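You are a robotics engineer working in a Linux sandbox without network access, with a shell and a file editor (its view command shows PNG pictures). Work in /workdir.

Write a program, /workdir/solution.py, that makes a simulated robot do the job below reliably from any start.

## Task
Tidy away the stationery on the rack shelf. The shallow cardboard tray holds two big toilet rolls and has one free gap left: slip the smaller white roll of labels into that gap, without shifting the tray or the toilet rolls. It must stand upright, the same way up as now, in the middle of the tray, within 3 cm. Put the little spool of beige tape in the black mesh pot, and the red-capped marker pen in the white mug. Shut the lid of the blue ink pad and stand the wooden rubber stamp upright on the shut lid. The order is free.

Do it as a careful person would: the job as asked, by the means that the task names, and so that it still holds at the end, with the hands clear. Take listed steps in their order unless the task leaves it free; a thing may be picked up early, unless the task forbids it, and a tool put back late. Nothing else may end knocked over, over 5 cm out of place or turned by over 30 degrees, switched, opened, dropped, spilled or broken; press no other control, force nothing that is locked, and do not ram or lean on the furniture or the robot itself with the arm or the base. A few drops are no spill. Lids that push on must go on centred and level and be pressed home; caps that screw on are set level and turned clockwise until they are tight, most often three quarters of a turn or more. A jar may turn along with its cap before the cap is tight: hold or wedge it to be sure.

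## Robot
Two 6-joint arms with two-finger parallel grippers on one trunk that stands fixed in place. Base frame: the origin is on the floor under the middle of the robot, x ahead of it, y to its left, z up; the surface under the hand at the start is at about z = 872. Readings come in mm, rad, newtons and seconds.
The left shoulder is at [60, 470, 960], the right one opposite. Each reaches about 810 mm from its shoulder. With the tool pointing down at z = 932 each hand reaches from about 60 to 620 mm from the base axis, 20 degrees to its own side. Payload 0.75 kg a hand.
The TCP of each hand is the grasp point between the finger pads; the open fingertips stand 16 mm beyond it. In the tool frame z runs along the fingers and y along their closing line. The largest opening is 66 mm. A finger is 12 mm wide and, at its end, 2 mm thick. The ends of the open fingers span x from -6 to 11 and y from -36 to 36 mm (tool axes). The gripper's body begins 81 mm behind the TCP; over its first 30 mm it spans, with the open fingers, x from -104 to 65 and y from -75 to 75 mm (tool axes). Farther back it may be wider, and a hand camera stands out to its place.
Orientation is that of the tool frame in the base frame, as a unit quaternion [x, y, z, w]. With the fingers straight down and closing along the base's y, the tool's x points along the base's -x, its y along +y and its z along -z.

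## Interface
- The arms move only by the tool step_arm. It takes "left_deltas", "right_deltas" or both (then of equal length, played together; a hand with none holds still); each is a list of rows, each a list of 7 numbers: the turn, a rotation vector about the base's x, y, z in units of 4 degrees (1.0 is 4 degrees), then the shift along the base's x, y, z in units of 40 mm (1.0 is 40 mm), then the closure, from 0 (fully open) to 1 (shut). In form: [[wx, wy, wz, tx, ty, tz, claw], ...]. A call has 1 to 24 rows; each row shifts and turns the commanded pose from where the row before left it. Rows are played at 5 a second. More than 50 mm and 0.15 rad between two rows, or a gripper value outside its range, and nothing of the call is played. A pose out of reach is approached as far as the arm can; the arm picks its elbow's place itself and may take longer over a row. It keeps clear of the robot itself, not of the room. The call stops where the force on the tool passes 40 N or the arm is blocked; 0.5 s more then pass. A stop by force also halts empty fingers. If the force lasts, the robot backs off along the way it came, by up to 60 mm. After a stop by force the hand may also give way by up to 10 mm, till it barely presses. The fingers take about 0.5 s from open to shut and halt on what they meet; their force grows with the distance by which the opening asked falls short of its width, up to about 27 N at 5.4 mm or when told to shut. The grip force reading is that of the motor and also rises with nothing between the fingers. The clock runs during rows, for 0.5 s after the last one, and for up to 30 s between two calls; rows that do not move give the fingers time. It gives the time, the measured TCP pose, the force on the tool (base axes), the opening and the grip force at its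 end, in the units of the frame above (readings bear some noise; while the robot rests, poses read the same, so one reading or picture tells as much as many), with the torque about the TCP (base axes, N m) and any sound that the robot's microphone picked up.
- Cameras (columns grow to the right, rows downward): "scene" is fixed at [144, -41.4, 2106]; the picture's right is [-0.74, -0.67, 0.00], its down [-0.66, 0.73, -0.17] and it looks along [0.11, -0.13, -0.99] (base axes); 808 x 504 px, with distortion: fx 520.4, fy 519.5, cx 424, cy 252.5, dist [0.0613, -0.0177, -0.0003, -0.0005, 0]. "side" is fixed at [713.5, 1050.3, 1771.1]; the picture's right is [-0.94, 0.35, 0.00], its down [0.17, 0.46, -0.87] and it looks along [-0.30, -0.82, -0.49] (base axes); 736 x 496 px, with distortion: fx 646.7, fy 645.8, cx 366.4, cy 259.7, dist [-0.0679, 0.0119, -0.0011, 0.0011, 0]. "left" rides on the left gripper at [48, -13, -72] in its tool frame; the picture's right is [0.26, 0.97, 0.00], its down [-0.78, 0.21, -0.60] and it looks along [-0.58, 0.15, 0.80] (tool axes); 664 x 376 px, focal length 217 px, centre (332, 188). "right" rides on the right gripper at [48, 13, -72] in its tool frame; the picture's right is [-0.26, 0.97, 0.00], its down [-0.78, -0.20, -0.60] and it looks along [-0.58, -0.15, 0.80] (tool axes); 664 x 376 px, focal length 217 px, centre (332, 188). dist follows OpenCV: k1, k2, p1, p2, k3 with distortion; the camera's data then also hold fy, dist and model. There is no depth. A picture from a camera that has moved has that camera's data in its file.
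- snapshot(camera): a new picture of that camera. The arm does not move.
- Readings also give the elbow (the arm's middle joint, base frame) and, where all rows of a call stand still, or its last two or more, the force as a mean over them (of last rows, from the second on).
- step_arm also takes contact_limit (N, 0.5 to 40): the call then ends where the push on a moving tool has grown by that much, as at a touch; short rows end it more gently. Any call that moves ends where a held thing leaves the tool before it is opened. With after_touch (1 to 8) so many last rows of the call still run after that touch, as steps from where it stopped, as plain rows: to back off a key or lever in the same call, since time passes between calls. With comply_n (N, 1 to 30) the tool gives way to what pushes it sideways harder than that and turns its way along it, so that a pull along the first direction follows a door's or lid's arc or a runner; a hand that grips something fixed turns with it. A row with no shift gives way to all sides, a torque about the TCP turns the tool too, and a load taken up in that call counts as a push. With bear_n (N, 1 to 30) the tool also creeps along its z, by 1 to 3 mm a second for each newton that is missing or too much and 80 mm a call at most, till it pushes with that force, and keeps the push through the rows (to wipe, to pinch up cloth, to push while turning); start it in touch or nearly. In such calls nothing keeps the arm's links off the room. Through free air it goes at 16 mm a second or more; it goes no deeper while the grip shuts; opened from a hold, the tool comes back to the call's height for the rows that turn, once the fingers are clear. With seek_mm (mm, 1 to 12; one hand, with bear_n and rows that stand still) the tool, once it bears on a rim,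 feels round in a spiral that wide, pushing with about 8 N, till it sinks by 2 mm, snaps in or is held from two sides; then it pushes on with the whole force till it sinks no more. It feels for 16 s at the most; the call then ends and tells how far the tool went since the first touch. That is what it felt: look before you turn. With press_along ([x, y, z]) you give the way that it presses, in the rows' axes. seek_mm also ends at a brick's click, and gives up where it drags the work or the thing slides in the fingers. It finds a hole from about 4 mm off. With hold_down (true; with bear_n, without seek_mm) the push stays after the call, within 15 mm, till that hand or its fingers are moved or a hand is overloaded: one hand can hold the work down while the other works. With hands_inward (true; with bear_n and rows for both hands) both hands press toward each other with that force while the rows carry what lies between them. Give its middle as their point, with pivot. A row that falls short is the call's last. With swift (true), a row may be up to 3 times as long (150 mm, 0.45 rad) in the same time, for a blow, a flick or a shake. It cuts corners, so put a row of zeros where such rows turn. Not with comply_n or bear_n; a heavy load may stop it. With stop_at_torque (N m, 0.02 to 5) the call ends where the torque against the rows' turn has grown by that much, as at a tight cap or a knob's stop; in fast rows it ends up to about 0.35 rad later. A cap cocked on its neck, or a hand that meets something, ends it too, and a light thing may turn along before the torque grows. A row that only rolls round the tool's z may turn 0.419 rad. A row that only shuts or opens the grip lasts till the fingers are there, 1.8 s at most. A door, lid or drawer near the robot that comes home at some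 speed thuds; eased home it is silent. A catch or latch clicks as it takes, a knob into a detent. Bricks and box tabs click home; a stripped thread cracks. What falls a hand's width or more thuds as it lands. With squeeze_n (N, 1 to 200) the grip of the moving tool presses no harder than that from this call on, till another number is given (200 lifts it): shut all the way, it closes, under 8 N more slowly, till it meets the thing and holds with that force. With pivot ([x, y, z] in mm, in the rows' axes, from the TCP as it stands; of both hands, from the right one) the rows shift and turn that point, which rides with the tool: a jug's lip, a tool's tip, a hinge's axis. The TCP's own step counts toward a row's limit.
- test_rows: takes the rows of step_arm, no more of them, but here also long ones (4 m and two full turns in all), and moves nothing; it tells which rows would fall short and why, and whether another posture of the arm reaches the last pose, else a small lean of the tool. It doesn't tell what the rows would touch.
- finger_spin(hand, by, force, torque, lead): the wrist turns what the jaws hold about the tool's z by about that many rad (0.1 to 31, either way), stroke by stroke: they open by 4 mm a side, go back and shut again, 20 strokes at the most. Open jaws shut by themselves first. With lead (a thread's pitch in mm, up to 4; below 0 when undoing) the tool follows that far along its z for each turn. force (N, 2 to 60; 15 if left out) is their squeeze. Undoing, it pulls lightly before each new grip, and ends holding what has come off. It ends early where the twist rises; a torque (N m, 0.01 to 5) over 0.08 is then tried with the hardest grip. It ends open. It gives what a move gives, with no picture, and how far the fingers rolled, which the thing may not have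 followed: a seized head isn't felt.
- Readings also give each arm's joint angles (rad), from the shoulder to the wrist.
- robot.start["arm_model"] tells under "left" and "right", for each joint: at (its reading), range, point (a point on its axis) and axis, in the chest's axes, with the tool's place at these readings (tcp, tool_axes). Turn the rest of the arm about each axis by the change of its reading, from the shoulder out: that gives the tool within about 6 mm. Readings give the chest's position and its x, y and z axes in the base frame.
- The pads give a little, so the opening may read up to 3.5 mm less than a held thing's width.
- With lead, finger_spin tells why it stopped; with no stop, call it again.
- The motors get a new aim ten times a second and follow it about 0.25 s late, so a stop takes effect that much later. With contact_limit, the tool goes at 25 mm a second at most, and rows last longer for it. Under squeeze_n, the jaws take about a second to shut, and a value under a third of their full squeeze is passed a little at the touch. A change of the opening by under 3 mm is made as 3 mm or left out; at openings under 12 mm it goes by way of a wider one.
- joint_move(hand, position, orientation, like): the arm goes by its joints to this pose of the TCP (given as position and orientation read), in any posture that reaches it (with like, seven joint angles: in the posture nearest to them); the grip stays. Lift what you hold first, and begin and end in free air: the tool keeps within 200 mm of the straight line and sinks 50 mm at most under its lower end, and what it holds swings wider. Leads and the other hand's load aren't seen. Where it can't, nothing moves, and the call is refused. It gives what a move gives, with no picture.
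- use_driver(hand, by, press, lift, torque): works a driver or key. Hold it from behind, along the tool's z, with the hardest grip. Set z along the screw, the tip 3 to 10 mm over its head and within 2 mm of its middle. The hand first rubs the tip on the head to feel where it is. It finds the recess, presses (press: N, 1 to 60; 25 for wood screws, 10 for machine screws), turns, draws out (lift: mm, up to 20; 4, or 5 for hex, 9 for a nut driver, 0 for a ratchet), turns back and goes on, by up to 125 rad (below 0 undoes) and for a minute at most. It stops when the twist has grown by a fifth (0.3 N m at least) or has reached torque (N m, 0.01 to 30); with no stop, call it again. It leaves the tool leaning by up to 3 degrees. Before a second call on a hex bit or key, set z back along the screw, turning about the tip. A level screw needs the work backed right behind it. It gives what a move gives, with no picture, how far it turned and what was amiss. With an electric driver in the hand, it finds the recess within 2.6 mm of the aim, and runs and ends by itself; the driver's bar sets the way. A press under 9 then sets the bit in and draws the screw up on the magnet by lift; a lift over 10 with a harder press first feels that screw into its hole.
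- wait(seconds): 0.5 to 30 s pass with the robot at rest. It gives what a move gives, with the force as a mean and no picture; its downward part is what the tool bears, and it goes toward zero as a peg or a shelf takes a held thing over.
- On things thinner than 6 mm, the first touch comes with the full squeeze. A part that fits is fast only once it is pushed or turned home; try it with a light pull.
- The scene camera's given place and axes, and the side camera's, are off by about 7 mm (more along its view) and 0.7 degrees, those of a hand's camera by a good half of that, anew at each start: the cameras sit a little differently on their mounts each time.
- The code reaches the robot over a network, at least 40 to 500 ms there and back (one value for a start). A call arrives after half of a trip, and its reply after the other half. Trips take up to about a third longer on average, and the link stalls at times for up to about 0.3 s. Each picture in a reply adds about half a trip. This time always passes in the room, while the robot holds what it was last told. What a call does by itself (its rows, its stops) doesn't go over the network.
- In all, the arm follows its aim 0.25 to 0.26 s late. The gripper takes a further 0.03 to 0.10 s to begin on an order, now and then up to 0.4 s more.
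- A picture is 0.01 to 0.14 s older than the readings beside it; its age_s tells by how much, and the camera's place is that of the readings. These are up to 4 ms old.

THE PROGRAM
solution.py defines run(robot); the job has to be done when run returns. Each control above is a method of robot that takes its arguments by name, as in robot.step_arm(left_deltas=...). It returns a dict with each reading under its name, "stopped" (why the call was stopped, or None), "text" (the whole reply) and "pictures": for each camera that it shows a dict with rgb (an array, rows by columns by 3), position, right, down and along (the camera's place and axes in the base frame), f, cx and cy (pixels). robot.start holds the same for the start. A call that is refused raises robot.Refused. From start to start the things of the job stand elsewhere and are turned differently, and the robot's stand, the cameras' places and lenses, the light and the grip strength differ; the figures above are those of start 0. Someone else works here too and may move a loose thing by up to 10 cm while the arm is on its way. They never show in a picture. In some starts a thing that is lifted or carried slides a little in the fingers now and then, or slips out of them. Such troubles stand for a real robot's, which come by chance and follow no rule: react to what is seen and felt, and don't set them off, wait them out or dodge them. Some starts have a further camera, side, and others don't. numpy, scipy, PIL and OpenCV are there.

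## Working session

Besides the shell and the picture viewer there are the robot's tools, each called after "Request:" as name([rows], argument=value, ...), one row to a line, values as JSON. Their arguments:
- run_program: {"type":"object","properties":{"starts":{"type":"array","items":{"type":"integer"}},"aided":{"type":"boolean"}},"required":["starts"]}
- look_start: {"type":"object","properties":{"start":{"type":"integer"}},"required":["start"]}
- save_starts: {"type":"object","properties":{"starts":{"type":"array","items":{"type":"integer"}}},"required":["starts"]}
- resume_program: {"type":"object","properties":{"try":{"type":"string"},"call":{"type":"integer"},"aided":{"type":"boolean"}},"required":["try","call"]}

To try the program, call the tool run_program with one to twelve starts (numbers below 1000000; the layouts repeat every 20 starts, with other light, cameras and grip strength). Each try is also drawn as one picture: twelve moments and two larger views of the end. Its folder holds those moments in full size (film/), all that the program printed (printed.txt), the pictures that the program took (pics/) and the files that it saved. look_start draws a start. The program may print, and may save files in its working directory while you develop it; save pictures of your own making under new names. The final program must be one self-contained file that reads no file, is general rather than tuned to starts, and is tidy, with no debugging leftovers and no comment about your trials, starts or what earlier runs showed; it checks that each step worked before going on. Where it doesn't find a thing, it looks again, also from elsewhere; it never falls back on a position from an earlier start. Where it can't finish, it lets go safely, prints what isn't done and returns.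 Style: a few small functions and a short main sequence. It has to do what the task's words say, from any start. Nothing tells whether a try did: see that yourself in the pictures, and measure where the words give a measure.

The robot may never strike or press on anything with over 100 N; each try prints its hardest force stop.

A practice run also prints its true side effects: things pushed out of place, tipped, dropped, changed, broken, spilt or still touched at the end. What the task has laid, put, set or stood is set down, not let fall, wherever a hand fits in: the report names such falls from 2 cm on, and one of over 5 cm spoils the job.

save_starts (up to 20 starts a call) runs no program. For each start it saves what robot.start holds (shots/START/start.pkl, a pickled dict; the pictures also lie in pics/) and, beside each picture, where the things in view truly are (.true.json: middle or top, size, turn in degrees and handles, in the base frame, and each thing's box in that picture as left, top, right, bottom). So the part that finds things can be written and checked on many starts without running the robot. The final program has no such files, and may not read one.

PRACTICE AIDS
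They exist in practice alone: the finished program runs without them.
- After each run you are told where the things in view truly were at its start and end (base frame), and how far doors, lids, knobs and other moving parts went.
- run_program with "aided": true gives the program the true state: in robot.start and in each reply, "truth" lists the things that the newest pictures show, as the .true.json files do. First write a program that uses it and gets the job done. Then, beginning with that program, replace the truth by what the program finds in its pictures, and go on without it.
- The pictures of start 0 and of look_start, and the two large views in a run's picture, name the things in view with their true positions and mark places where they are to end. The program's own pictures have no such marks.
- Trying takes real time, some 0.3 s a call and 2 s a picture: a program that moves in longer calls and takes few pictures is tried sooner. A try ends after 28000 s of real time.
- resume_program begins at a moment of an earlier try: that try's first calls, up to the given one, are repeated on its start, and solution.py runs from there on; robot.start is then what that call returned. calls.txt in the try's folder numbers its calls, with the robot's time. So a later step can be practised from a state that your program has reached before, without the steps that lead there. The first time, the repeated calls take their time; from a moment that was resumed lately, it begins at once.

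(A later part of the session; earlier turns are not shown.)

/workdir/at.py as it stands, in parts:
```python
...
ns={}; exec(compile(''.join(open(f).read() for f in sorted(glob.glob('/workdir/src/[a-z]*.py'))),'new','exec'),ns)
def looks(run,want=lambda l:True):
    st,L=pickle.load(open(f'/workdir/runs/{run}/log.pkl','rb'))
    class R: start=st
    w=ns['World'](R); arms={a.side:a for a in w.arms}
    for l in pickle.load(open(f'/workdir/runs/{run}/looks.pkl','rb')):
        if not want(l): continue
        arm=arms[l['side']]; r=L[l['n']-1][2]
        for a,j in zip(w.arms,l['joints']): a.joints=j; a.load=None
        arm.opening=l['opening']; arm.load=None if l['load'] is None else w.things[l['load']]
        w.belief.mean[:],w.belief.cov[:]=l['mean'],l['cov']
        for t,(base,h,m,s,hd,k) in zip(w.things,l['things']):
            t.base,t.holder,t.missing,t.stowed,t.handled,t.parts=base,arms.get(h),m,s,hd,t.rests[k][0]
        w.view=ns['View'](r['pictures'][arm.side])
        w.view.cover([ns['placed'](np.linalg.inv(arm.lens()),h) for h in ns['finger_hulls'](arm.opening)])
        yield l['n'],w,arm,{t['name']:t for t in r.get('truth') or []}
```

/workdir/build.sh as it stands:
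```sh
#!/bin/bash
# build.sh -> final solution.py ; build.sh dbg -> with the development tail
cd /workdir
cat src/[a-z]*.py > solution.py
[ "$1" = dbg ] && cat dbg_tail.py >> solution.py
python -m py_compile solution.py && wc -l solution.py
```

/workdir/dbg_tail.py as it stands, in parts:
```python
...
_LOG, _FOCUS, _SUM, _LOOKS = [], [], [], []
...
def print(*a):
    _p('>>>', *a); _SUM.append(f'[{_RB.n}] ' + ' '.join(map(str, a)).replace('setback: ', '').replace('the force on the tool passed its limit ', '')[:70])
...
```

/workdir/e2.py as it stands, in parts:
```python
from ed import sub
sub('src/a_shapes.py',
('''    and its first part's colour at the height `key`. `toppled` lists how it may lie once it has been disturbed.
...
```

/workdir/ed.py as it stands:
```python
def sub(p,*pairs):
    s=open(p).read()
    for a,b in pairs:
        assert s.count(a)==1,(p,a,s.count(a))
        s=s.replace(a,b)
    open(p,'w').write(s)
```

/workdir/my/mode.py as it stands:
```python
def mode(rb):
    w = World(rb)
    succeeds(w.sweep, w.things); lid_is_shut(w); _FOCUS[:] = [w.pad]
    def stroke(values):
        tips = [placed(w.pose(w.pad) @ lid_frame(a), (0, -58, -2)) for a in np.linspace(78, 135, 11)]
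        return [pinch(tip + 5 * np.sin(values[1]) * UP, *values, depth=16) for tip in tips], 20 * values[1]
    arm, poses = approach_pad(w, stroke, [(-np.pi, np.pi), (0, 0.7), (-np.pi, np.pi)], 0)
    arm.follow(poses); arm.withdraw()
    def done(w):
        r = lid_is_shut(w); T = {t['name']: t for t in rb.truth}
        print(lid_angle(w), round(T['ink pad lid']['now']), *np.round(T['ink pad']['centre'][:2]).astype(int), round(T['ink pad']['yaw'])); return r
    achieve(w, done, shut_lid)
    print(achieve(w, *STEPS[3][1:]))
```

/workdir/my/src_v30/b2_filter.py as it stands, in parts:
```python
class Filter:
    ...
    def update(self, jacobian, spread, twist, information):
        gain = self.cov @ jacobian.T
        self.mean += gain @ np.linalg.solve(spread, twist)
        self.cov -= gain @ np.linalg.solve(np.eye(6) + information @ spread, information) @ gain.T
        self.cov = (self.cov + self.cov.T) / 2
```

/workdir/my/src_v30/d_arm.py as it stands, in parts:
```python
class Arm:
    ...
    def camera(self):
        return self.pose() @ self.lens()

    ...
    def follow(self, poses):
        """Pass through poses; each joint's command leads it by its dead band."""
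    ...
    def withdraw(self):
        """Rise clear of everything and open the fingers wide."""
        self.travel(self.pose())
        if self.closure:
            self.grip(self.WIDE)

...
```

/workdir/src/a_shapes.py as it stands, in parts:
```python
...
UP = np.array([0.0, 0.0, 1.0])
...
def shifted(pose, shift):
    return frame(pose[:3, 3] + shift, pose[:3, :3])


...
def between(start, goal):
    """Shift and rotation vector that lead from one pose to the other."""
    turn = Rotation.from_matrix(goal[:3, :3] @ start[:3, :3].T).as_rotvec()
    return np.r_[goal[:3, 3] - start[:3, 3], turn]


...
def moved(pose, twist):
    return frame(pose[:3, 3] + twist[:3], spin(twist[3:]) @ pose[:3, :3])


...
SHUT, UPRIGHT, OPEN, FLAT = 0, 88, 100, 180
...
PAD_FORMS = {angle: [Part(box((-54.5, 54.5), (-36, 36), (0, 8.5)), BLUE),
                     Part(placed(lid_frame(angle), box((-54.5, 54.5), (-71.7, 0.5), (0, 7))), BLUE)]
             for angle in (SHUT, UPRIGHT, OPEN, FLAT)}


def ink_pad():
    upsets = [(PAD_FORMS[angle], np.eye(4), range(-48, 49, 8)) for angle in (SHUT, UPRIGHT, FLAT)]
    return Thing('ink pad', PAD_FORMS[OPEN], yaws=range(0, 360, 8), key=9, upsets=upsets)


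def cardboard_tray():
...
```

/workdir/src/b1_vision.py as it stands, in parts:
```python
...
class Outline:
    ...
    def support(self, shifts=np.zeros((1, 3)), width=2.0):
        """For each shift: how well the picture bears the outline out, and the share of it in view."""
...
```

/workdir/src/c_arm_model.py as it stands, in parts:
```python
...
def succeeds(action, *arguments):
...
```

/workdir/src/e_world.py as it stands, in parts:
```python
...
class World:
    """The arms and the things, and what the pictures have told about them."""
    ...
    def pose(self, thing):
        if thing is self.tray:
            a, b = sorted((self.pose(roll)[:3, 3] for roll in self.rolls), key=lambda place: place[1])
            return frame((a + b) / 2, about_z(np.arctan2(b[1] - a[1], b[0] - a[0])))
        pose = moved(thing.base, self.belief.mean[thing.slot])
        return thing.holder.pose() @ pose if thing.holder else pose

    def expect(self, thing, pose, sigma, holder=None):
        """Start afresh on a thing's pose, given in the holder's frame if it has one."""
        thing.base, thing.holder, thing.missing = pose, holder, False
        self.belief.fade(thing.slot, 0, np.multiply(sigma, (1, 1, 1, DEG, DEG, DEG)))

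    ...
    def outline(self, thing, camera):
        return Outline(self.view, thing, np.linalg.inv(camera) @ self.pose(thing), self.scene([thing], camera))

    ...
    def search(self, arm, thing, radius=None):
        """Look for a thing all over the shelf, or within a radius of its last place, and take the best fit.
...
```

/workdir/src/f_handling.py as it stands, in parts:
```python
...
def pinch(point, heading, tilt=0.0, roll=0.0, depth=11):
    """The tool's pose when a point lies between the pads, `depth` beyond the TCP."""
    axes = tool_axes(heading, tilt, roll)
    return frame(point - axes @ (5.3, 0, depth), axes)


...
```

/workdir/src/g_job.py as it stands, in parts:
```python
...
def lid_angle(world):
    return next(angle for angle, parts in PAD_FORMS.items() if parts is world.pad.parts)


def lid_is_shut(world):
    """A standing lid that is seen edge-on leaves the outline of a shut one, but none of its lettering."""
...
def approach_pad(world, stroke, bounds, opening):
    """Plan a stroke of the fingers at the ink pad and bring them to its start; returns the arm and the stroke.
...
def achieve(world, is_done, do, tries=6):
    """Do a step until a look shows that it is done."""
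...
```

View /workdir/my/a.jpg

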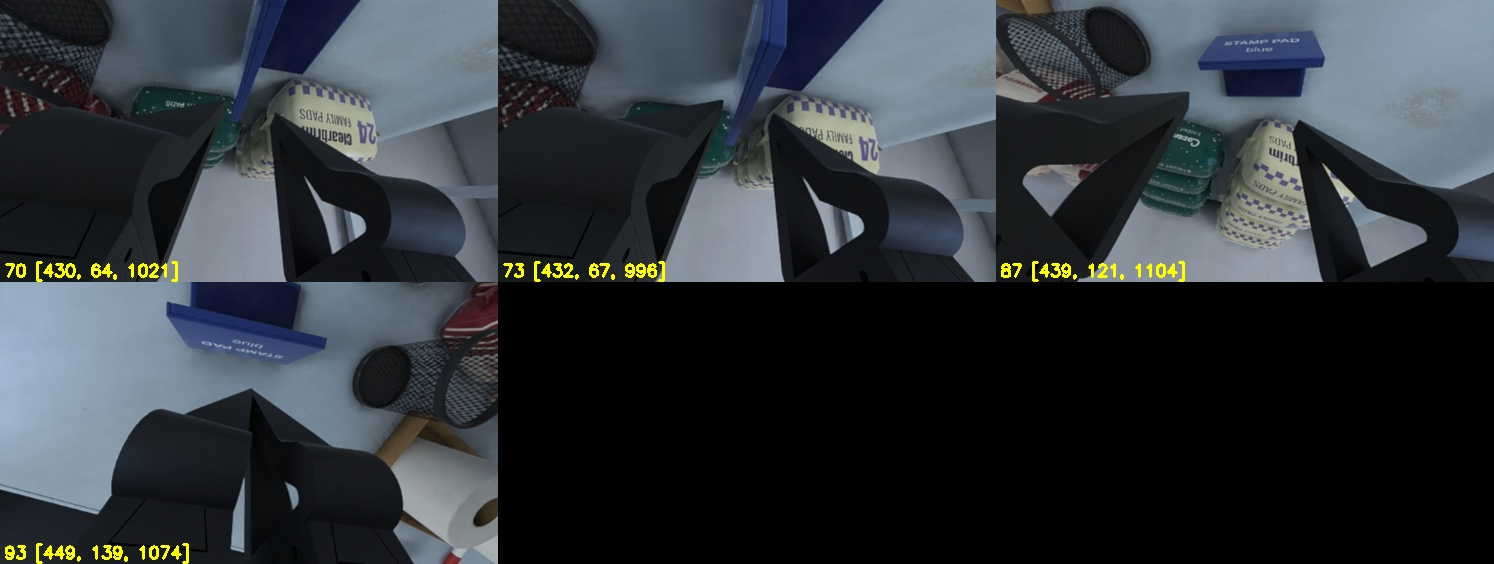

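```bash
cd /workdir && export OMP_NUM_THREADS=1 && python - <<'EOF'
from ed import sub
sub('src/a_shapes.py',('''             for angle in (SHUT, UPRIGHT, OPEN, FLAT)}''','''             for angle in (SHUT, *range(72, 113, 4), FLAT)}'''),
('''def ink_pad():
    upsets = [(PAD_FORMS[angle], np.eye(4), range(-48, 49, 8)) for angle in (SHUT, UPRIGHT, FLAT)]
''','''def ink_pad():
    """Every angle of the lid is tried at the pad's last place, the likely ones also round about it."""
    upsets = [(parts, np.eye(4), range(-48, 49, 8) if angle in (SHUT, UPRIGHT, FLAT) else ())
              for angle, parts in PAD_FORMS.items() if angle != OPEN]
'''))
sub('at.py',('''t.rests[k][0]
''','''t.rests[k][0]
            if t is w.pad and int(run[:3])<=48: t.parts=ns['PAD_FORMS'][(100,0,88,180)[k]]
'''))
EOF
cat > my/d9.py <<'EOF'
import sys,time; sys.path.insert(0,'/workdir')
from at import *
import cv2,glob,os
globals().update({k:v for k,v in ns.items() if k!='run'})
for run in sorted(os.path.basename(p) for pat in sys.argv[1:] for p in glob.glob('/workdir/runs/'+pat)):
    out=[]
    for n,w,arm,T in looks(run):
        if w.pad.missing or lid_angle(w) in (0,180) or arm.load: continue
        cam=np.linalg.inv(arm.camera())@w.pose(w.pad)
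        if np.linalg.norm(cam[:3,3])>300: continue
        s,sh=w.outline(w.pad,arm.camera()).support()
        if sh[0]<0.6: continue
        a0,P0=lid_angle(w),w.pose(w.pad); t0=time.time()
        r=w.search(arm,w.pad,95); P=w.pose(w.pad)
        s2,_=w.outline(w.pad,arm.camera()).support()
        ref=np.array(T['ink pad']['centre'][:2]) if 'ink pad' in T else P0[:2,3]
        out.append(f"{n}:{a0}>{lid_angle(w)}"+(f"/{T['ink pad lid']['now']:.0f}" if 'ink pad lid' in T else '')+f" {s[0]:.2f}>{s2[0]:.2f} d{np.linalg.norm(P0[:2,3]-ref):.0f}>{np.linalg.norm(P[:2,3]-ref):.0f} {time.time()-t0:.0f}s")
    print(run,' | '.join(out),flush=True)
EOF
python my/d9.py '048_*' '040_*' 2>&1 | tail -30
```

```text
040_start220 102:100>100 0.85>0.85 d0>0 5s | 106:100>100 0.81>0.81 d0>0 4s | 109:100>100 0.81>0.81 d0>0 4s | 196:100>108 0.68>0.91 d0>8 4s | 200:100>104 0.63>0.84 d0>5 4s | 202:100>100 0.56>0.56 d0>0 4s
040_start221 138:100>104 0.89>0.89 d0>2 5s | 142:100>100 0.85>0.85 d0>0 4s | 145:100>100 0.85>0.85 d0>0 4s
040_start222 118:100>104 0.89>0.88 d0>2 6s | 122:100>100 0.83>0.84 d0>0 3s
040_start223 112:100>100 0.90>0.90 d0>0 6s | 116:100>100 0.85>0.85 d0>0 4s
040_start224 94:100>100 0.91>0.91 d0>1 5s | 98:100>100 0.62>0.63 d0>0 4s | 100:100>100 0.62>0.62 d0>0 4s | 102:100>100 0.62>0.63 d0>0 5s
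040_start225 107:100>100 0.90>0.90 d0>0 6s | 113:100>100 0.88>0.88 d0>0 4s | 115:100>100 0.87>0.87 d0>0 4s | 117:100>100 0.86>0.86 d0>0 4s
040_start226 92:100>100 0.76>0.76 d0>0 4s | 96:100>100 0.82>0.82 d0>0 4s | 98:100>100 0.79>0.80 d0>0 3s | 100:100>100 0.76>0.77 d0>0 4s
040_start227 87:100>104 0.87>0.86 d0>2 5s | 91:100>100 0.62>0.61 d0>0 4s | 93:100>100 0.64>0.64 d0>0 4s
040_start228 104:100>100 0.90>0.90 d0>0 6s | 109:100>100 0.85>0.86 d0>0 3s | 111:100>100 0.86>0.86 d0>0 4s | 113:100>100 0.85>0.85 d0>0 4s
040_start229 93:100>104 0.88>0.88 d0>1 6s | 100:100>100 0.62>0.62 d0>0 5s | 104:100>100 0.61>0.61 d0>0 4s | 107:100>100 0.00>0.00 d0>0 2s | 136:88>92 0.86>0.89 d0>3 6s | 141:88>88 0.80>0.81 d0>0 4s | 143:88>88 0.76>0.77 d0>0 4s | 145:88>88 0.56>0.57 d0>0 3s
048_start104 11:100>100/100 0.90>0.90 d5>6 4s | 16:100>100/100 0.87>0.87 d5>5 5s | 18:100>100/100 0.85>0.85 d5>5 5s | 25:100>180/180 0.58>0.90 d6>6 5s | 44:88>180/180 0.48>0.90 d5>5 6s | 66:88>92/92 0.83>0.89 d2>2 5s | 70:88>92/92 0.78>0.87 d3>3 4s | 72:88>92/92 0.81>0.86 d3>4 5s | 74:88>88/92 0.81>0.81 d3>3 5s | 83:88>84/85 0.54>0.67 d5>5 4s | 87:88>84/85 0.60>0.66 d5>5 5s
048_start111 15:100>100/100 0.91>0.92 d4>5 4s | 19:100>100/100 0.85>0.85 d3>2 6s | 21:100>100/100 0.85>0.85 d2>2 6s | 28:100>180/180 0.46>0.88 d5>4 6s | 48:88>100/97 0.54>0.78 d2>4 6s | 52:100>100/97 0.75>0.79 d7>8 2s | 55:100>100/97 0.55>0.55 d7>7 3s | 57:100>100/97 0.42>0.42 d7>7 4s | 69:88>84/84 0.52>0.71 d4>4 5s | 74:88>88/84 0.28>0.28 d4>4 5s | 80:88>84/84 0.50>0.67 d5>4 5s | 86:100>100/84 0.45>0.50 d25>25 5s | 92:100>100/84 0.61>0.62 d20>20 4s | 94:100>96/84 0.54>0.57 d21>18 4s | 95:100>100/84 0.53>0.53 d21>21 6s | 97:100>96/84 0.54>0.56 d21>18 4s
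```

```bash
cd /workdir && ./build.sh dbg
```

```text
1506 solution.py
```

Request:
run_program(starts=[111,109,103], aided=true)

```text
start 111: the program crashed; ended at 76 s after 24 calls; force stops 0; side effects: none; picture: runs/049_start111/film.png
truly, at the start (base frame, mm): label roll middle [288.0, -326.0, 898.0], turned -5.0 degrees; delivery tray top [470.0, -287.0, 876.0], turned -90.0 degrees; tape roll on its spool middle [279.0, -206.0, 893.0], turned 46.0 degrees; pen pot middle [554.0, -54.0, 921.0], turned -63.0 degrees; marker pen middle [386.0, -529.0, 881.0], turned -160.0 degrees; mug middle [630.0, -514.0, 919.0], turned 95.0 degrees; ink pad lid middle [464.0, 118.0, 916.0], turned to 100.2 degrees (shut 0.0, open 180.0); rubber stamp middle [340.0, -110.0, 911.0], turned -168.0 degrees; ink pad middle [510.0, 137.0, 879.0], turned 112.0 degrees; toilet roll middle [470.0, -197.0, 925.0], turned -90.0 degrees; toilet roll middle [470.0, -377.0, 925.0], turned -90.0 degrees; cardboard tray middle [470.0, -287.0, 887.0], turned -90.0 degrees; day pad pack middle [660.0, -288.0, 914.0], turned -87.0 degrees
truly, at the end (base frame, mm): label roll middle [288.0, -326.0, 898.0], turned -5.0 degrees; delivery tray top [470.0, -287.0, 876.0], turned -90.0 degrees; tape roll on its spool middle [279.0, -206.0, 893.0], turned 46.0 degrees; pen pot middle [554.0, -54.0, 921.0], turned -63.0 degrees; marker pen middle [386.0, -529.0, 881.0], turned -160.0 degrees; mug middle [630.0, -514.0, 919.0], turned 95.0 degrees; ink pad lid middle [412.0, 77.0, 915.0], turned to 103.9 degrees (shut 0.0, open 180.0); rubber stamp middle [340.0, -110.0, 911.0], turned -168.0 degrees; ink pad middle [462.0, 84.0, 879.0], turned 97.0 degrees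; family pad pack middle [619.0, 248.0, 924.0], turned -93.0 degrees; night pad pack middle [675.0, 51.0, 912.0], turned -87.0 degrees; family pad pack middle [701.0, 249.0, 924.0], turned -92.0 degrees; night pad pack middle [741.0, 42.0, 912.0], turned -89.0 degrees; toilet roll middle [470.0, -377.0, 925.0], turned -90.0 degrees; family pad pack middle [783.0, 249.0, 925.0], turned -92.0 degrees; long pad pack middle [659.0, -144.0, 913.0], turned -92.0 degrees
truly, parts that move: ink pad lid turns from 0 (shut) to 180 (open) degrees: 100.2 at the start, 100.2 to 103.9 on the way, 103.9 at the end; bench scale tare button slides from 0 (shut) to 2 (open) mm: -0 at the start, -0 to -0 on the way, -0 at the end
 | real 79
Traceback (most recent call last):
  File "solution.py", line 1503, in run
    try: _mode(_RB)
         ~~~~~^^^^^
  File "solution.py", line 1499, in _mode
    exec(open('/workdir/my/mode.py').read(), globals()); mode(rb)
                                                         ~~~~^^^^
  File "<string>", line 7, in mode
  File "solution.py", line 1281, in approach_pad
    world.watch(arm, world.pad, planned)
    ~~~~~~~~~~~^^^^^^^^^^^^^^^^^^^^^^^^^
  File "solution.py", line 903, in watch
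    raise Setback(f'the {thing.name} is not to be seen')
<run_path>.Setback: the ink pad is not to be seen

start 109: the program ran to its end; ended at 555 s after 214 calls; force stops 0; side effects: ink pad was pushed out of place; picture: runs/049_start109/film.png
truly, at the start (base frame, mm): label roll middle [351.0, -288.0, 898.0], turned 152.0 degrees; delivery tray top [488.0, -250.0, 876.0], turned -90.0 degrees; tape roll on its spool middle [292.0, -182.0, 893.0], turned -174.0 degrees; pen pot middle [536.0, -17.0, 921.0], turned -125.0 degrees; marker pen middle [312.0, -447.0, 881.0], turned -171.0 degrees; mug middle [476.0, -497.0, 919.0], turned 29.0 degrees; ink pad lid middle [379.0, -1.0, 916.0], turned to 100.2 degrees (shut 0.0, open 180.0); rubber stamp middle [244.0, 1.0, 911.0], turned -93.0 degrees; ink pad middle [355.0, 42.0, 879.0], turned -151.0 degrees; toilet roll middle [488.0, -340.0, 925.0], turned -90.0 degrees; toilet roll middle [488.0, -160.0, 925.0], turned -90.0 degrees; cardboard tray middle [488.0, -250.0, 887.0], turned -90.0 degrees; day pad pack middle [678.0, -250.0, 914.0], turned -87.0 degrees; family pad pack middle [637.0, 285.0, 924.0], turned -93.0 degrees
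truly, at the end (base frame, mm): label roll middle [351.0, -288.0, 898.0], turned 152.0 degrees; delivery tray top [488.0, -250.0, 876.0], turned -90.0 degrees; tape roll on its spool middle [292.0, -182.0, 893.0], turned -174.0 degrees; pen pot middle [542.0, -23.0, 921.0], turned -122.0 degrees; marker pen middle [312.0, -447.0, 881.0], turned -171.0 degrees; mug middle [476.0, -497.0, 919.0], turned 29.0 degrees; ink pad lid middle [452.0, 12.0, 887.0], turned to -0.0 degrees (shut 0.0, open 180.0); rubber stamp middle [244.0, 1.0, 911.0], turned -93.0 degrees; ink pad middle [452.0, 12.0, 879.0], turned -151.0 degrees; toilet roll middle [488.0, -160.0, 925.0], turned -90.0 degrees; night pad pack middle [693.0, 88.0, 912.0], turned -87.0 degrees; toilet roll middle [488.0, -340.0, 925.0], turned -90.0 degrees; long pad pack middle [677.0, -106.0, 913.0], turned -92.0 degrees; family pad pack middle [637.0, 285.0, 924.0], turned -93.0 degrees; cardboard tray middle [488.0, -250.0, 887.0], turned -90.0 degrees; night pad pack middle [759.0, 80.0, 912.0], turned -89.0 degrees
truly, parts that move: ink pad lid turns from 0 (shut) to 180 (open) degrees: 100.2 at the start, -0 to 180 on the way, -0 at the end; bench scale tare button slides from 0 (shut) to 2 (open) mm: -0 at the start, -0 to -0 on the way, -0 at the end; scanner power switch turns from -10 (shut) to 10 (open) degrees: -10 at the start, -10 to -10 on the way, -10 at the end
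[34] 180 180 355 42 -151; [57] 88 91 352 41 -124; [79] 88 84 357 46 -154; [96] 88 84 426 68 -168; [101] the ink pad is not to be seen; [108] 88 84 426 68 -168; [124] 0 0 426 69 -168; [214] False | real 457

start 103: the program ran to its end; ended at 199 s after 69 calls; force stops 0; side effects: none; picture: runs/049_start103/film.png
truly, at the start (base frame, mm): label roll middle [284.0, -342.0, 898.0], turned 8.0 degrees; delivery tray top [470.0, -306.0, 876.0], turned -90.0 degrees; tape roll on its spool middle [270.0, -183.0, 893.0], turned -169.0 degrees; pen pot middle [546.0, -46.0, 921.0], turned 151.0 degrees; marker pen middle [293.0, -632.0, 881.0], turned 53.0 degrees; mug middle [556.0, -637.0, 919.0], turned -67.0 degrees; ink pad lid middle [423.0, 112.0, 916.0], turned to 100.2 degrees (shut 0.0, open 180.0); rubber stamp middle [271.0, -89.0, 911.0], turned -5.0 degrees; ink pad middle [376.0, 124.0, 879.0], turned -105.0 degrees; toilet roll middle [470.0, -216.0, 925.0], turned -90.0 degrees; toilet roll middle [470.0, -396.0, 925.0], turned -90.0 degrees; cardboard tray middle [470.0, -306.0, 887.0], turned -90.0 degrees; day pad pack middle [660.0, -306.0, 914.0], turned -87.0 degrees
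truly, at the end (base frame, mm): label roll middle [284.0, -342.0, 898.0], turned 8.0 degrees; delivery tray top [470.0, -306.0, 876.0], turned -90.0 degrees; tape roll on its spool middle [270.0, -183.0, 893.0], turned -169.0 degrees; pen pot middle [546.0, -46.0, 921.0], turned 151.0 degrees; marker pen middle [293.0, -632.0, 881.0], turned 53.0 degrees; mug middle [556.0, -637.0, 919.0], turned -67.0 degrees; ink pad lid middle [373.0, 125.0, 887.0], turned to -0.0 degrees (shut 0.0, open 180.0); rubber stamp middle [271.0, -89.0, 911.0], turned -5.0 degrees; ink pad middle [373.0, 125.0, 879.0], turned -104.0 degrees; family pad pack middle [619.0, 229.0, 924.0], turned -93.0 degrees; toilet roll middle [470.0, -396.0, 925.0], turned -90.0 degrees; night pad pack middle [675.0, 32.0, 912.0], turned -87.0 degrees; family pad pack middle [701.0, 230.0, 924.0], turned -91.0 degrees; toilet roll middle [470.0, -216.0, 925.0], turned -90.0 degrees; cardboard tray middle [470.0, -306.0, 887.0], turned -90.0 degrees; night pad pack middle [741.0, 24.0, 912.0], turned -89.0 degrees
truly, parts that move: ink pad lid turns from 0 (shut) to 180 (open) degrees: 100.2 at the start, -0 to 180 on the way, -0 at the end; bench scale tare button slides from 0 (shut) to 2 (open) mm: -0 at the start, -0 to -0 on the way, -0 at the end
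[33] 180 180 376 124 -105; [53] 96 96 373 127 -104; [67] 0 0 373 125 -104; [69] True | real 161
```

```bash
cd /workdir; sed -n '/^\[79\]/,$p' runs/049_start109/dbg.txt | grep -v settle | cut -c1-170 | head -150
```

```text
[79] l3 [ 342.   54. 1075.] w66 1s: toil .60/.8 toil .58/.8 ink  .85/1.0@88 mesh .76/.6 stam .70/.9
        T ink  [357.  46. 879.] tilt 0/0 err [-4.1 -0.2 -0.2]
>>> 88 84 357 46 -154
      plan 6.9 [0.94, 0.28, 2.19]
      plan 9.7 [-1.04, 0.22, 0.07]
   [82] grip 0 -> 0.0
[84] r3 [383. -30. 993.] w0 1s: ink  .49/.6@88 mesh .60/.9 stam .64/.8
        T ink  [357.  46. 879.] tilt 0/0 err [-7.6  5.8  0. ]
[86] r3 [379. -20. 970.] w0 1s: ink  .83/.7@88 mesh .66/.8 stam .65/.7
        T ink  [357.  46. 879.] tilt 0/0 err [-6.2  2.4  0. ]
[88] r3 [380. -24. 938.] w0 1s: ink  .61/.6@88 mesh .68/.6 stam .57/.4
        T ink  [357.  46. 879.] tilt 0/0 err [-7.   4.4  0. ]
   [92] grip 66.0 -> 65.5
[96] l3 [ 339.   68. 1038.] w66 7s: toil .59/.8 toil .52/.8 ink  .83/.7@88 mesh .77/.6 stam .70/1.0
        T ink  [426.  68. 879.] tilt 0/0 err [-3.3  0.2 -0.2]
>>> 88 84 426 68 -168
      plan 12.8 [0.84, 0.53, 1.71]
      plan 12.8 [-0.43, 0.35, 0.83]
   [99] grip 0 -> 0.0
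[101] r3 [435. -15. 993.] w0 5s: mesh .61/.3 !ink  .12/.7@88
        T ink  [426.  68. 879.] tilt 0/0 err [-3.3  0.4 -0.2]
>>> setback: the ink pad is not to be seen
   [102] grip 12.0 -> 12.0
   [104] grip 66.0 -> 66.0
[108] l3 [ 423.   89. 1037.] w66 1s: toil .51/.7 toil .63/.8 ink  .87/1.0@88 labe .64/1.0 mesh .77/.5 mark .81/.8 stam .68/.5
        T ink  [426.  68. 879.] tilt 0/0 err [-4.   0.4 -0.3]
>>> 88 84 426 68 -168
      plan 12.9 [0.84, 0.56, 1.65]
      plan 12.8 [-0.49, 0.33, 0.76]
   [110] grip 0 -> 0.0
[112] l3 [434.  -5. 997.] w0 1s: ink  .69/.4@88 labe .70/.3 mesh .69/.8 tape .80/.8 mark .80/.3
        T ink  [426.  68. 879.] tilt 0/0 err [-4.8  1.6 -0.5]
[115] l3 [432.  -3. 970.] w0 1s: ink  .68/.4@88 mesh .53/.5 tape .76/.6 mark .79/.3
        T ink  [426.  68. 879.] tilt 0/0 err [-4.5  2.  -0.5]
[117] l3 [433.  -1. 939.] w0 1s: ink  .67/.5@88 labe .65/.4 tape .68/.4
        T ink  [426.  68. 879.] tilt 0/0 err [-4.7  2.  -0.5]
   [118] t=349.5 heard: thud
   [122] grip 66.0 -> 65.6
[124] l3 [ 409.   84. 1040.] w66 1s: toil .68/.4 ink  .81/1.0@0 mesh .74/1.0
        T ink  [426.  69. 879.] tilt 0/0 err [-5.7 -1.4 -0.5]
>>> 0 0 426 69 -168
[126] l3 [ 407.   82. 1041.] w66 1s: toil .70/.4 ink  .80/1.0@0 mesh .74/1.0
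        T ink  [426.  69. 879.] tilt 0/0 err [-5.6 -1.6 -0.4]
      plan 72.1 [-2.25, -0.57, 0.4]
      plan 55.6 [0.8, -0.52, 0.05]
   [128] grip 46 -> 45.6
[130] l3 [406. 124. 951.] w46 1s: ink  .84/.5@0 mesh .63/.5
        T ink  [426.  69. 879.] tilt 0/0 err [-5.8 -0.9 -0.5]
[132] l3 [407. 123. 925.] w46 1s: ink  .78/.4@0
        T ink  [426.  69. 879.] tilt 0/0 err [-5.7 -1.2 -0.5]
[134] l3 [408. 121. 893.] w46 1s: ink  .79/.4@0
        T ink  [426.  69. 879.] tilt 0/0 err [-5.6 -1.6 -0.5]
   [138] grip 66.0 -> 65.6
[140] l3 [ 417.   71. 1040.] w66 2s: toil .51/.7 toil .63/.8 ink  .78/1.0@0 labe .64/1.0 mesh .81/.5 mark .81/.9 stam .60/.6
        T ink  [429.  52. 879.] tilt 0/0 err [-5.8 -0.3 -0.4]
      plan 68.7 [-2.04, -0.43, 0.37]
      plan 57.6 [1.04, -0.71, 0.15]
   [142] grip 46 -> 45.6
[144] l3 [404. 107. 951.] w46 1s: toil .42/.7 ink  .86/.6@0 mug .32/.5 mesh .62/.5
        T ink  [429.  52. 879.] tilt 0/0 err [-6.1 -0.4 -0.3]
[146] l3 [406. 106. 924.] w46 1s: ink  .80/.5@0 mesh .53/.4
        T ink  [429.  52. 879.] tilt 0/0 err [-5.9 -0.5 -0.4]
[148] l3 [406. 107. 894.] w46 1s: ink  .73/.4@0
        T ink  [429.  52. 879.] tilt 0/0 err [-5.8 -0.8 -0.4]
   [152] grip 66.0 -> 65.6
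[154] l3 [ 421.   58. 1040.] w66 1s: toil .49/.7 toil .63/.8 ink  .78/1.0@0 labe .65/1.0 mug .30/.8 mesh .78/.7 mark .81/.9 stam .63/.9
        T ink  [433.  38. 879.] tilt 0/0 err [-6.   0.3 -0.3]
      plan 68.9 [-1.78, -0.09, 0.33]
      plan 61.7 [0.99, -0.4, 0.19]
   [156] grip 46 -> 45.6
[158] l3 [404.  92. 953.] w46 1s: toil .42/.7 ink  .85/.7@0 mesh .58/.5 stam .71/.3
        T ink  [433.  38. 879.] tilt 0/0 err [-6.5 -0.1 -0.2]
[160] l3 [406.  93. 925.] w46 1s: ink  .75/.4@0 mesh .66/.5
        T ink  [433.  38. 879.] tilt 0/0 err [-6.6 -0.1 -0.2]
[162] l3 [407.  92. 895.] w46 1s: ink  .58/.4@0
        T ink  [433.  38. 879.] tilt 0/0 err [-6.4 -0.2 -0.2]
   [167] grip 66.0 -> 65.6
[169] l3 [ 428.   44. 1042.] w66 1s: toil .47/.7 toil .64/.8 ink  .77/1.0@0 labe .66/1.0 mug .30/.8 mesh .68/.8 mark .79/.8 stam .66/.7
        T ink  [436.  26. 879.] tilt 0/0 err [-5.6  0.6 -0.1]
      plan 70.6 [-1.93, 0.21, 0.24]
      plan 66.9 [1.07, -0.62, 0.22]
   [171] grip 46 -> 45.6
[173] l3 [407.  79. 952.] w46 1s: toil .44/.4 toil .42/.5 ink  .87/.7@0 mesh .57/.5
        T ink  [436.  26. 879.] tilt 0/0 err [-5.8  0.5 -0.1]
[175] l3 [405.  82. 926.] w46 1s: ink  .75/.5@0 mesh .68/.5
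        T ink  [436.  26. 879.] tilt 0/0 err [-6.   0.7 -0.1]
[177] l3 [406.  79. 895.] w46 1s: ink  .55/.4@0
        T ink  [436.  26. 879.] tilt 0/0 err [-5.8  0.4 -0. ]
   [181] grip 66.0 -> 65.6
[183] l3 [ 361.   34. 1043.] w66 1s: toil .54/.8 toil .58/.5 ink  .81/1.0@0 labe .70/1.0 mug .35/.8 mesh .71/.6 tape .85/1.0 mark .78/1.0 stam .64/1.0
        T ink  [441.  15. 879.] tilt 0/0 err [-6.7  0.7  0. ]
      plan 74.0 [-1.59, 0.58, 0.24]
      plan 73.0 [0.8, -0.45, 0.26]
   [185] grip 46 -> 45.6
[187] l3 [408.  68. 953.] w46 1s: toil .48/.5 ink  .86/.7@0 mesh .58/.5
        T ink  [441.  15. 879.] tilt 0/0 err [-6.6  1.   0.1]
[189] l3 [406.  68. 926.] w46 1s: toil .42/.3 toil .37/.5 ink  .80/.5@0 mesh .68/.4
        T ink  [441.  15. 879.] tilt 0/0 err [-6.8  1.3  0.1]
[191] l3 [406.  69. 895.] w46 1s: ink  .54/.4@0
        T ink  [441.  15. 879.] tilt 0/0 err [-6.6  1.2  0.1]
   [195] grip 66.0 -> 65.6
[197] l3 [ 365.   25. 1044.] w66 2s: toil .54/.8 toil .58/.5 ink  .82/1.0@0 labe .71/1.0 mug .36/.8 mesh .72/.7 tape .84/.9 mark .77/1.0 stam .62/1.0
        T ink  [443.   2. 879.] tilt 0/0 err [-6.4  0.8  0.2]
      plan 77.6 [-1.61, -0.69, 0.25]
      plan 79.5 [0.7, -0.99, 0.31]
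   [200] grip 46 -> 46.0
[202] r3 [369. -38. 951.] w46 1s: ink  .76/.8@0 mesh .47/.6
        T ink  [443.   2. 879.] tilt 0/0 err [-6.4  1.1  0.1]
[204] r3 [370. -37. 925.] w46 1s: ink  .70/.7@0 mesh .56/.6
        T ink  [443.   2. 879.] tilt 0/0 err [-6.6  1.1  0.2]
[206] r3 [370. -37. 896.] w46 1s: ink  .64/.7@0
        T ink  [443.   2. 879.] tilt 0/0 err [-6.6  1.2  0.2]
   [211] grip 66.0 -> 66.0
[214] l3 [ 405.   56. 1036.] w66 1s: toil .64/.5 ink  .83/1.0@0 mesh .73/.9 tape .87/.5
        T ink  [452.  12. 879.] tilt 0/0 err [-6.8  1.3  0.2]
>>> False
```

```bash
cd /workdir && export OMP_NUM_THREADS=1
cat > my/mode_drag.py <<'EOF'
def mode(rb):
    w = World(rb)
    succeeds(w.sweep, w.things); _FOCUS[:] = [w.pad]
    achieve(w, lid_is_shut, shut_lid)
    def show(tag):
        lid_is_shut(w); T = {t['name']: t for t in rb.truth}
        print(tag, *np.round(T['ink pad']['centre'][:2]).astype(int), round(T['ink pad']['yaw']))
    def drag(goal, press):
        def stroke(values):
            pad = w.pose(w.pad); way = between(pad, goal)
            presser = pinch((0, 0, 16), values[0], 0, 0, depth=16)
            poses = [moved(pad, share * way) @ presser for share in np.linspace(0, 1, 20)]
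            return [shifted(poses[0], 12 * UP), *poses], 0
        arm, poses = approach_pad(w, stroke, [(-np.pi, np.pi)], 46)
        arm.follow([shifted(poses[1], -press / 2 * UP), *(shifted(p, -press * UP) for p in poses[1:])])
        print('F', np.round(rb.last[arm.side + '_wrist_force']), round(arm.pose()[2, 3] - poses[-1][2, 3], 1))
        w.expect(w.pad, goal, (20, 20, 0.3, 0.1, 0.1, 15))
        arm.withdraw()
    show('at')
    home = w.pose(w.pad); away = moved(home, np.array([-20, 60, 0, 0, 0, 0.35]))
    for goal, press in ((away, 4), (home, 8)):
        succeeds(drag, goal, press); show(f'p{press}')
EOF
cp my/mode_drag.py my/mode.py; grep -n "def succeeds" -A12 src/*.py
```

```text
src/c_arm_model.py:17:def succeeds(action, *arguments):
src/c_arm_model.py-18-    try:
src/c_arm_model.py-19-        action(*arguments)
src/c_arm_model.py-20-    except Setback as setback:
src/c_arm_model.py-21-        print('setback:', setback)
src/c_arm_model.py-22-        return False
src/c_arm_model.py-23-    return True
src/c_arm_model.py-24-
src/c_arm_model.py-25-
src/c_arm_model.py-26-def tool_axes(heading, tilt=0.0, roll=0.0):
src/c_arm_model.py-27-    """The fingers point down, tilted toward the heading."""
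src/c_arm_model.py-28-    return about_z(heading) @ about_y(np.pi - tilt) @ about_z(roll)
src/c_arm_model.py-29-
```

Request:
run_program(starts=[109,103], aided=true)

```text
start 109: the program ran to its end; ended at 176 s after 66 calls; force stops 0; side effects: none; picture: runs/050_start109/film.png
truly, at the start (base frame, mm): label roll middle [351.0, -288.0, 898.0], turned 152.0 degrees; delivery tray top [488.0, -250.0, 876.0], turned -90.0 degrees; tape roll on its spool middle [292.0, -182.0, 893.0], turned -174.0 degrees; pen pot middle [536.0, -17.0, 921.0], turned -125.0 degrees; marker pen middle [312.0, -447.0, 881.0], turned -171.0 degrees; mug middle [476.0, -497.0, 919.0], turned 29.0 degrees; ink pad lid middle [379.0, -1.0, 916.0], turned to 100.2 degrees (shut 0.0, open 180.0); rubber stamp middle [244.0, 1.0, 911.0], turned -93.0 degrees; ink pad middle [355.0, 42.0, 879.0], turned -151.0 degrees; toilet roll middle [488.0, -340.0, 925.0], turned -90.0 degrees; toilet roll middle [488.0, -160.0, 925.0], turned -90.0 degrees; cardboard tray middle [488.0, -250.0, 887.0], turned -90.0 degrees; day pad pack middle [678.0, -250.0, 914.0], turned -87.0 degrees; family pad pack middle [637.0, 285.0, 924.0], turned -93.0 degrees
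truly, at the end (base frame, mm): label roll middle [351.0, -288.0, 898.0], turned 152.0 degrees; delivery tray top [488.0, -250.0, 876.0], turned -90.0 degrees; tape roll on its spool middle [292.0, -182.0, 893.0], turned -174.0 degrees; pen pot middle [536.0, -17.0, 921.0], turned -125.0 degrees; marker pen middle [312.0, -447.0, 881.0], turned -171.0 degrees; mug middle [476.0, -497.0, 919.0], turned 29.0 degrees; ink pad lid middle [355.0, 44.0, 887.0], turned to -0.0 degrees (shut 0.0, open 180.0); rubber stamp middle [244.0, 1.0, 911.0], turned -93.0 degrees; ink pad middle [355.0, 44.0, 879.0], turned -151.0 degrees; toilet roll middle [488.0, -160.0, 925.0], turned -90.0 degrees; toilet roll middle [488.0, -340.0, 925.0], turned -90.0 degrees; night pad pack middle [693.0, 88.0, 912.0], turned -87.0 degrees; cardboard tray middle [488.0, -250.0, 887.0], turned -90.0 degrees; family pad pack middle [637.0, 285.0, 924.0], turned -93.0 degrees; long pad pack middle [677.0, -106.0, 913.0], turned -92.0 degrees; night pad pack middle [759.0, 80.0, 912.0], turned -89.0 degrees
truly, parts that move: ink pad lid turns from 0 (shut) to 180 (open) degrees: 100.2 at the start, -0 to 100.2 on the way, -0 at the end; bench scale tare button slides from 0 (shut) to 2 (open) mm: -0 at the start, -0 to -0 on the way, -0 at the end; scanner power switch turns from -10 (shut) to 10 (open) degrees: -10 at the start, -10 to -10 on the way, -10 at the end
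[38] at 353 44 -151; [47] F [ 10. -18.   4.] 4.0; [52] p4 333 101 -132; [61] F [-12.  20.  11.] 3.2; [66] p8 355 44 -151 | real 156

start 103: the program ran to its end; ended at 172 s after 64 calls; force stops 0; side effects: none; picture: runs/050_start103/film.png
truly, at the start (base frame, mm): label roll middle [284.0, -342.0, 898.0], turned 8.0 degrees; delivery tray top [470.0, -306.0, 876.0], turned -90.0 degrees; tape roll on its spool middle [270.0, -183.0, 893.0], turned -169.0 degrees; pen pot middle [546.0, -46.0, 921.0], turned 151.0 degrees; marker pen middle [293.0, -632.0, 881.0], turned 53.0 degrees; mug middle [556.0, -637.0, 919.0], turned -67.0 degrees; ink pad lid middle [423.0, 112.0, 916.0], turned to 100.2 degrees (shut 0.0, open 180.0); rubber stamp middle [271.0, -89.0, 911.0], turned -5.0 degrees; ink pad middle [376.0, 124.0, 879.0], turned -105.0 degrees; toilet roll middle [470.0, -216.0, 925.0], turned -90.0 degrees; toilet roll middle [470.0, -396.0, 925.0], turned -90.0 degrees; cardboard tray middle [470.0, -306.0, 887.0], turned -90.0 degrees; day pad pack middle [660.0, -306.0, 914.0], turned -87.0 degrees
truly, at the end (base frame, mm): label roll middle [284.0, -342.0, 898.0], turned 8.0 degrees; delivery tray top [470.0, -306.0, 876.0], turned -90.0 degrees; tape roll on its spool middle [270.0, -183.0, 893.0], turned -169.0 degrees; pen pot middle [546.0, -46.0, 921.0], turned 151.0 degrees; marker pen middle [293.0, -632.0, 881.0], turned 53.0 degrees; mug middle [556.0, -637.0, 919.0], turned -67.0 degrees; ink pad lid middle [380.0, 125.0, 887.0], turned to -0.0 degrees (shut 0.0, open 180.0); rubber stamp middle [271.0, -89.0, 911.0], turned -5.0 degrees; ink pad middle [380.0, 125.0, 879.0], turned -103.0 degrees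; family pad pack middle [619.0, 229.0, 924.0], turned -93.0 degrees; toilet roll middle [470.0, -396.0, 925.0], turned -90.0 degrees; night pad pack middle [675.0, 32.0, 912.0], turned -87.0 degrees; family pad pack middle [701.0, 230.0, 924.0], turned -91.0 degrees; toilet roll middle [470.0, -216.0, 925.0], turned -90.0 degrees; cardboard tray middle [470.0, -306.0, 887.0], turned -90.0 degrees; night pad pack middle [741.0, 24.0, 912.0], turned -89.0 degrees
truly, parts that move: ink pad lid turns from 0 (shut) to 180 (open) degrees: 100.2 at the start, -0 to 100.2 on the way, -0 at the end; bench scale tare button slides from 0 (shut) to 2 (open) mm: -0 at the start, -0 to -0 on the way, -0 at the end
[34] at 377 123 -105; [45] F [ 12. -13.   6.] 3.8; [50] p4 354 177 -95; [59] F [-12.  15.  13.] 3.0; [64] p8 380 125 -103 | real 141
```

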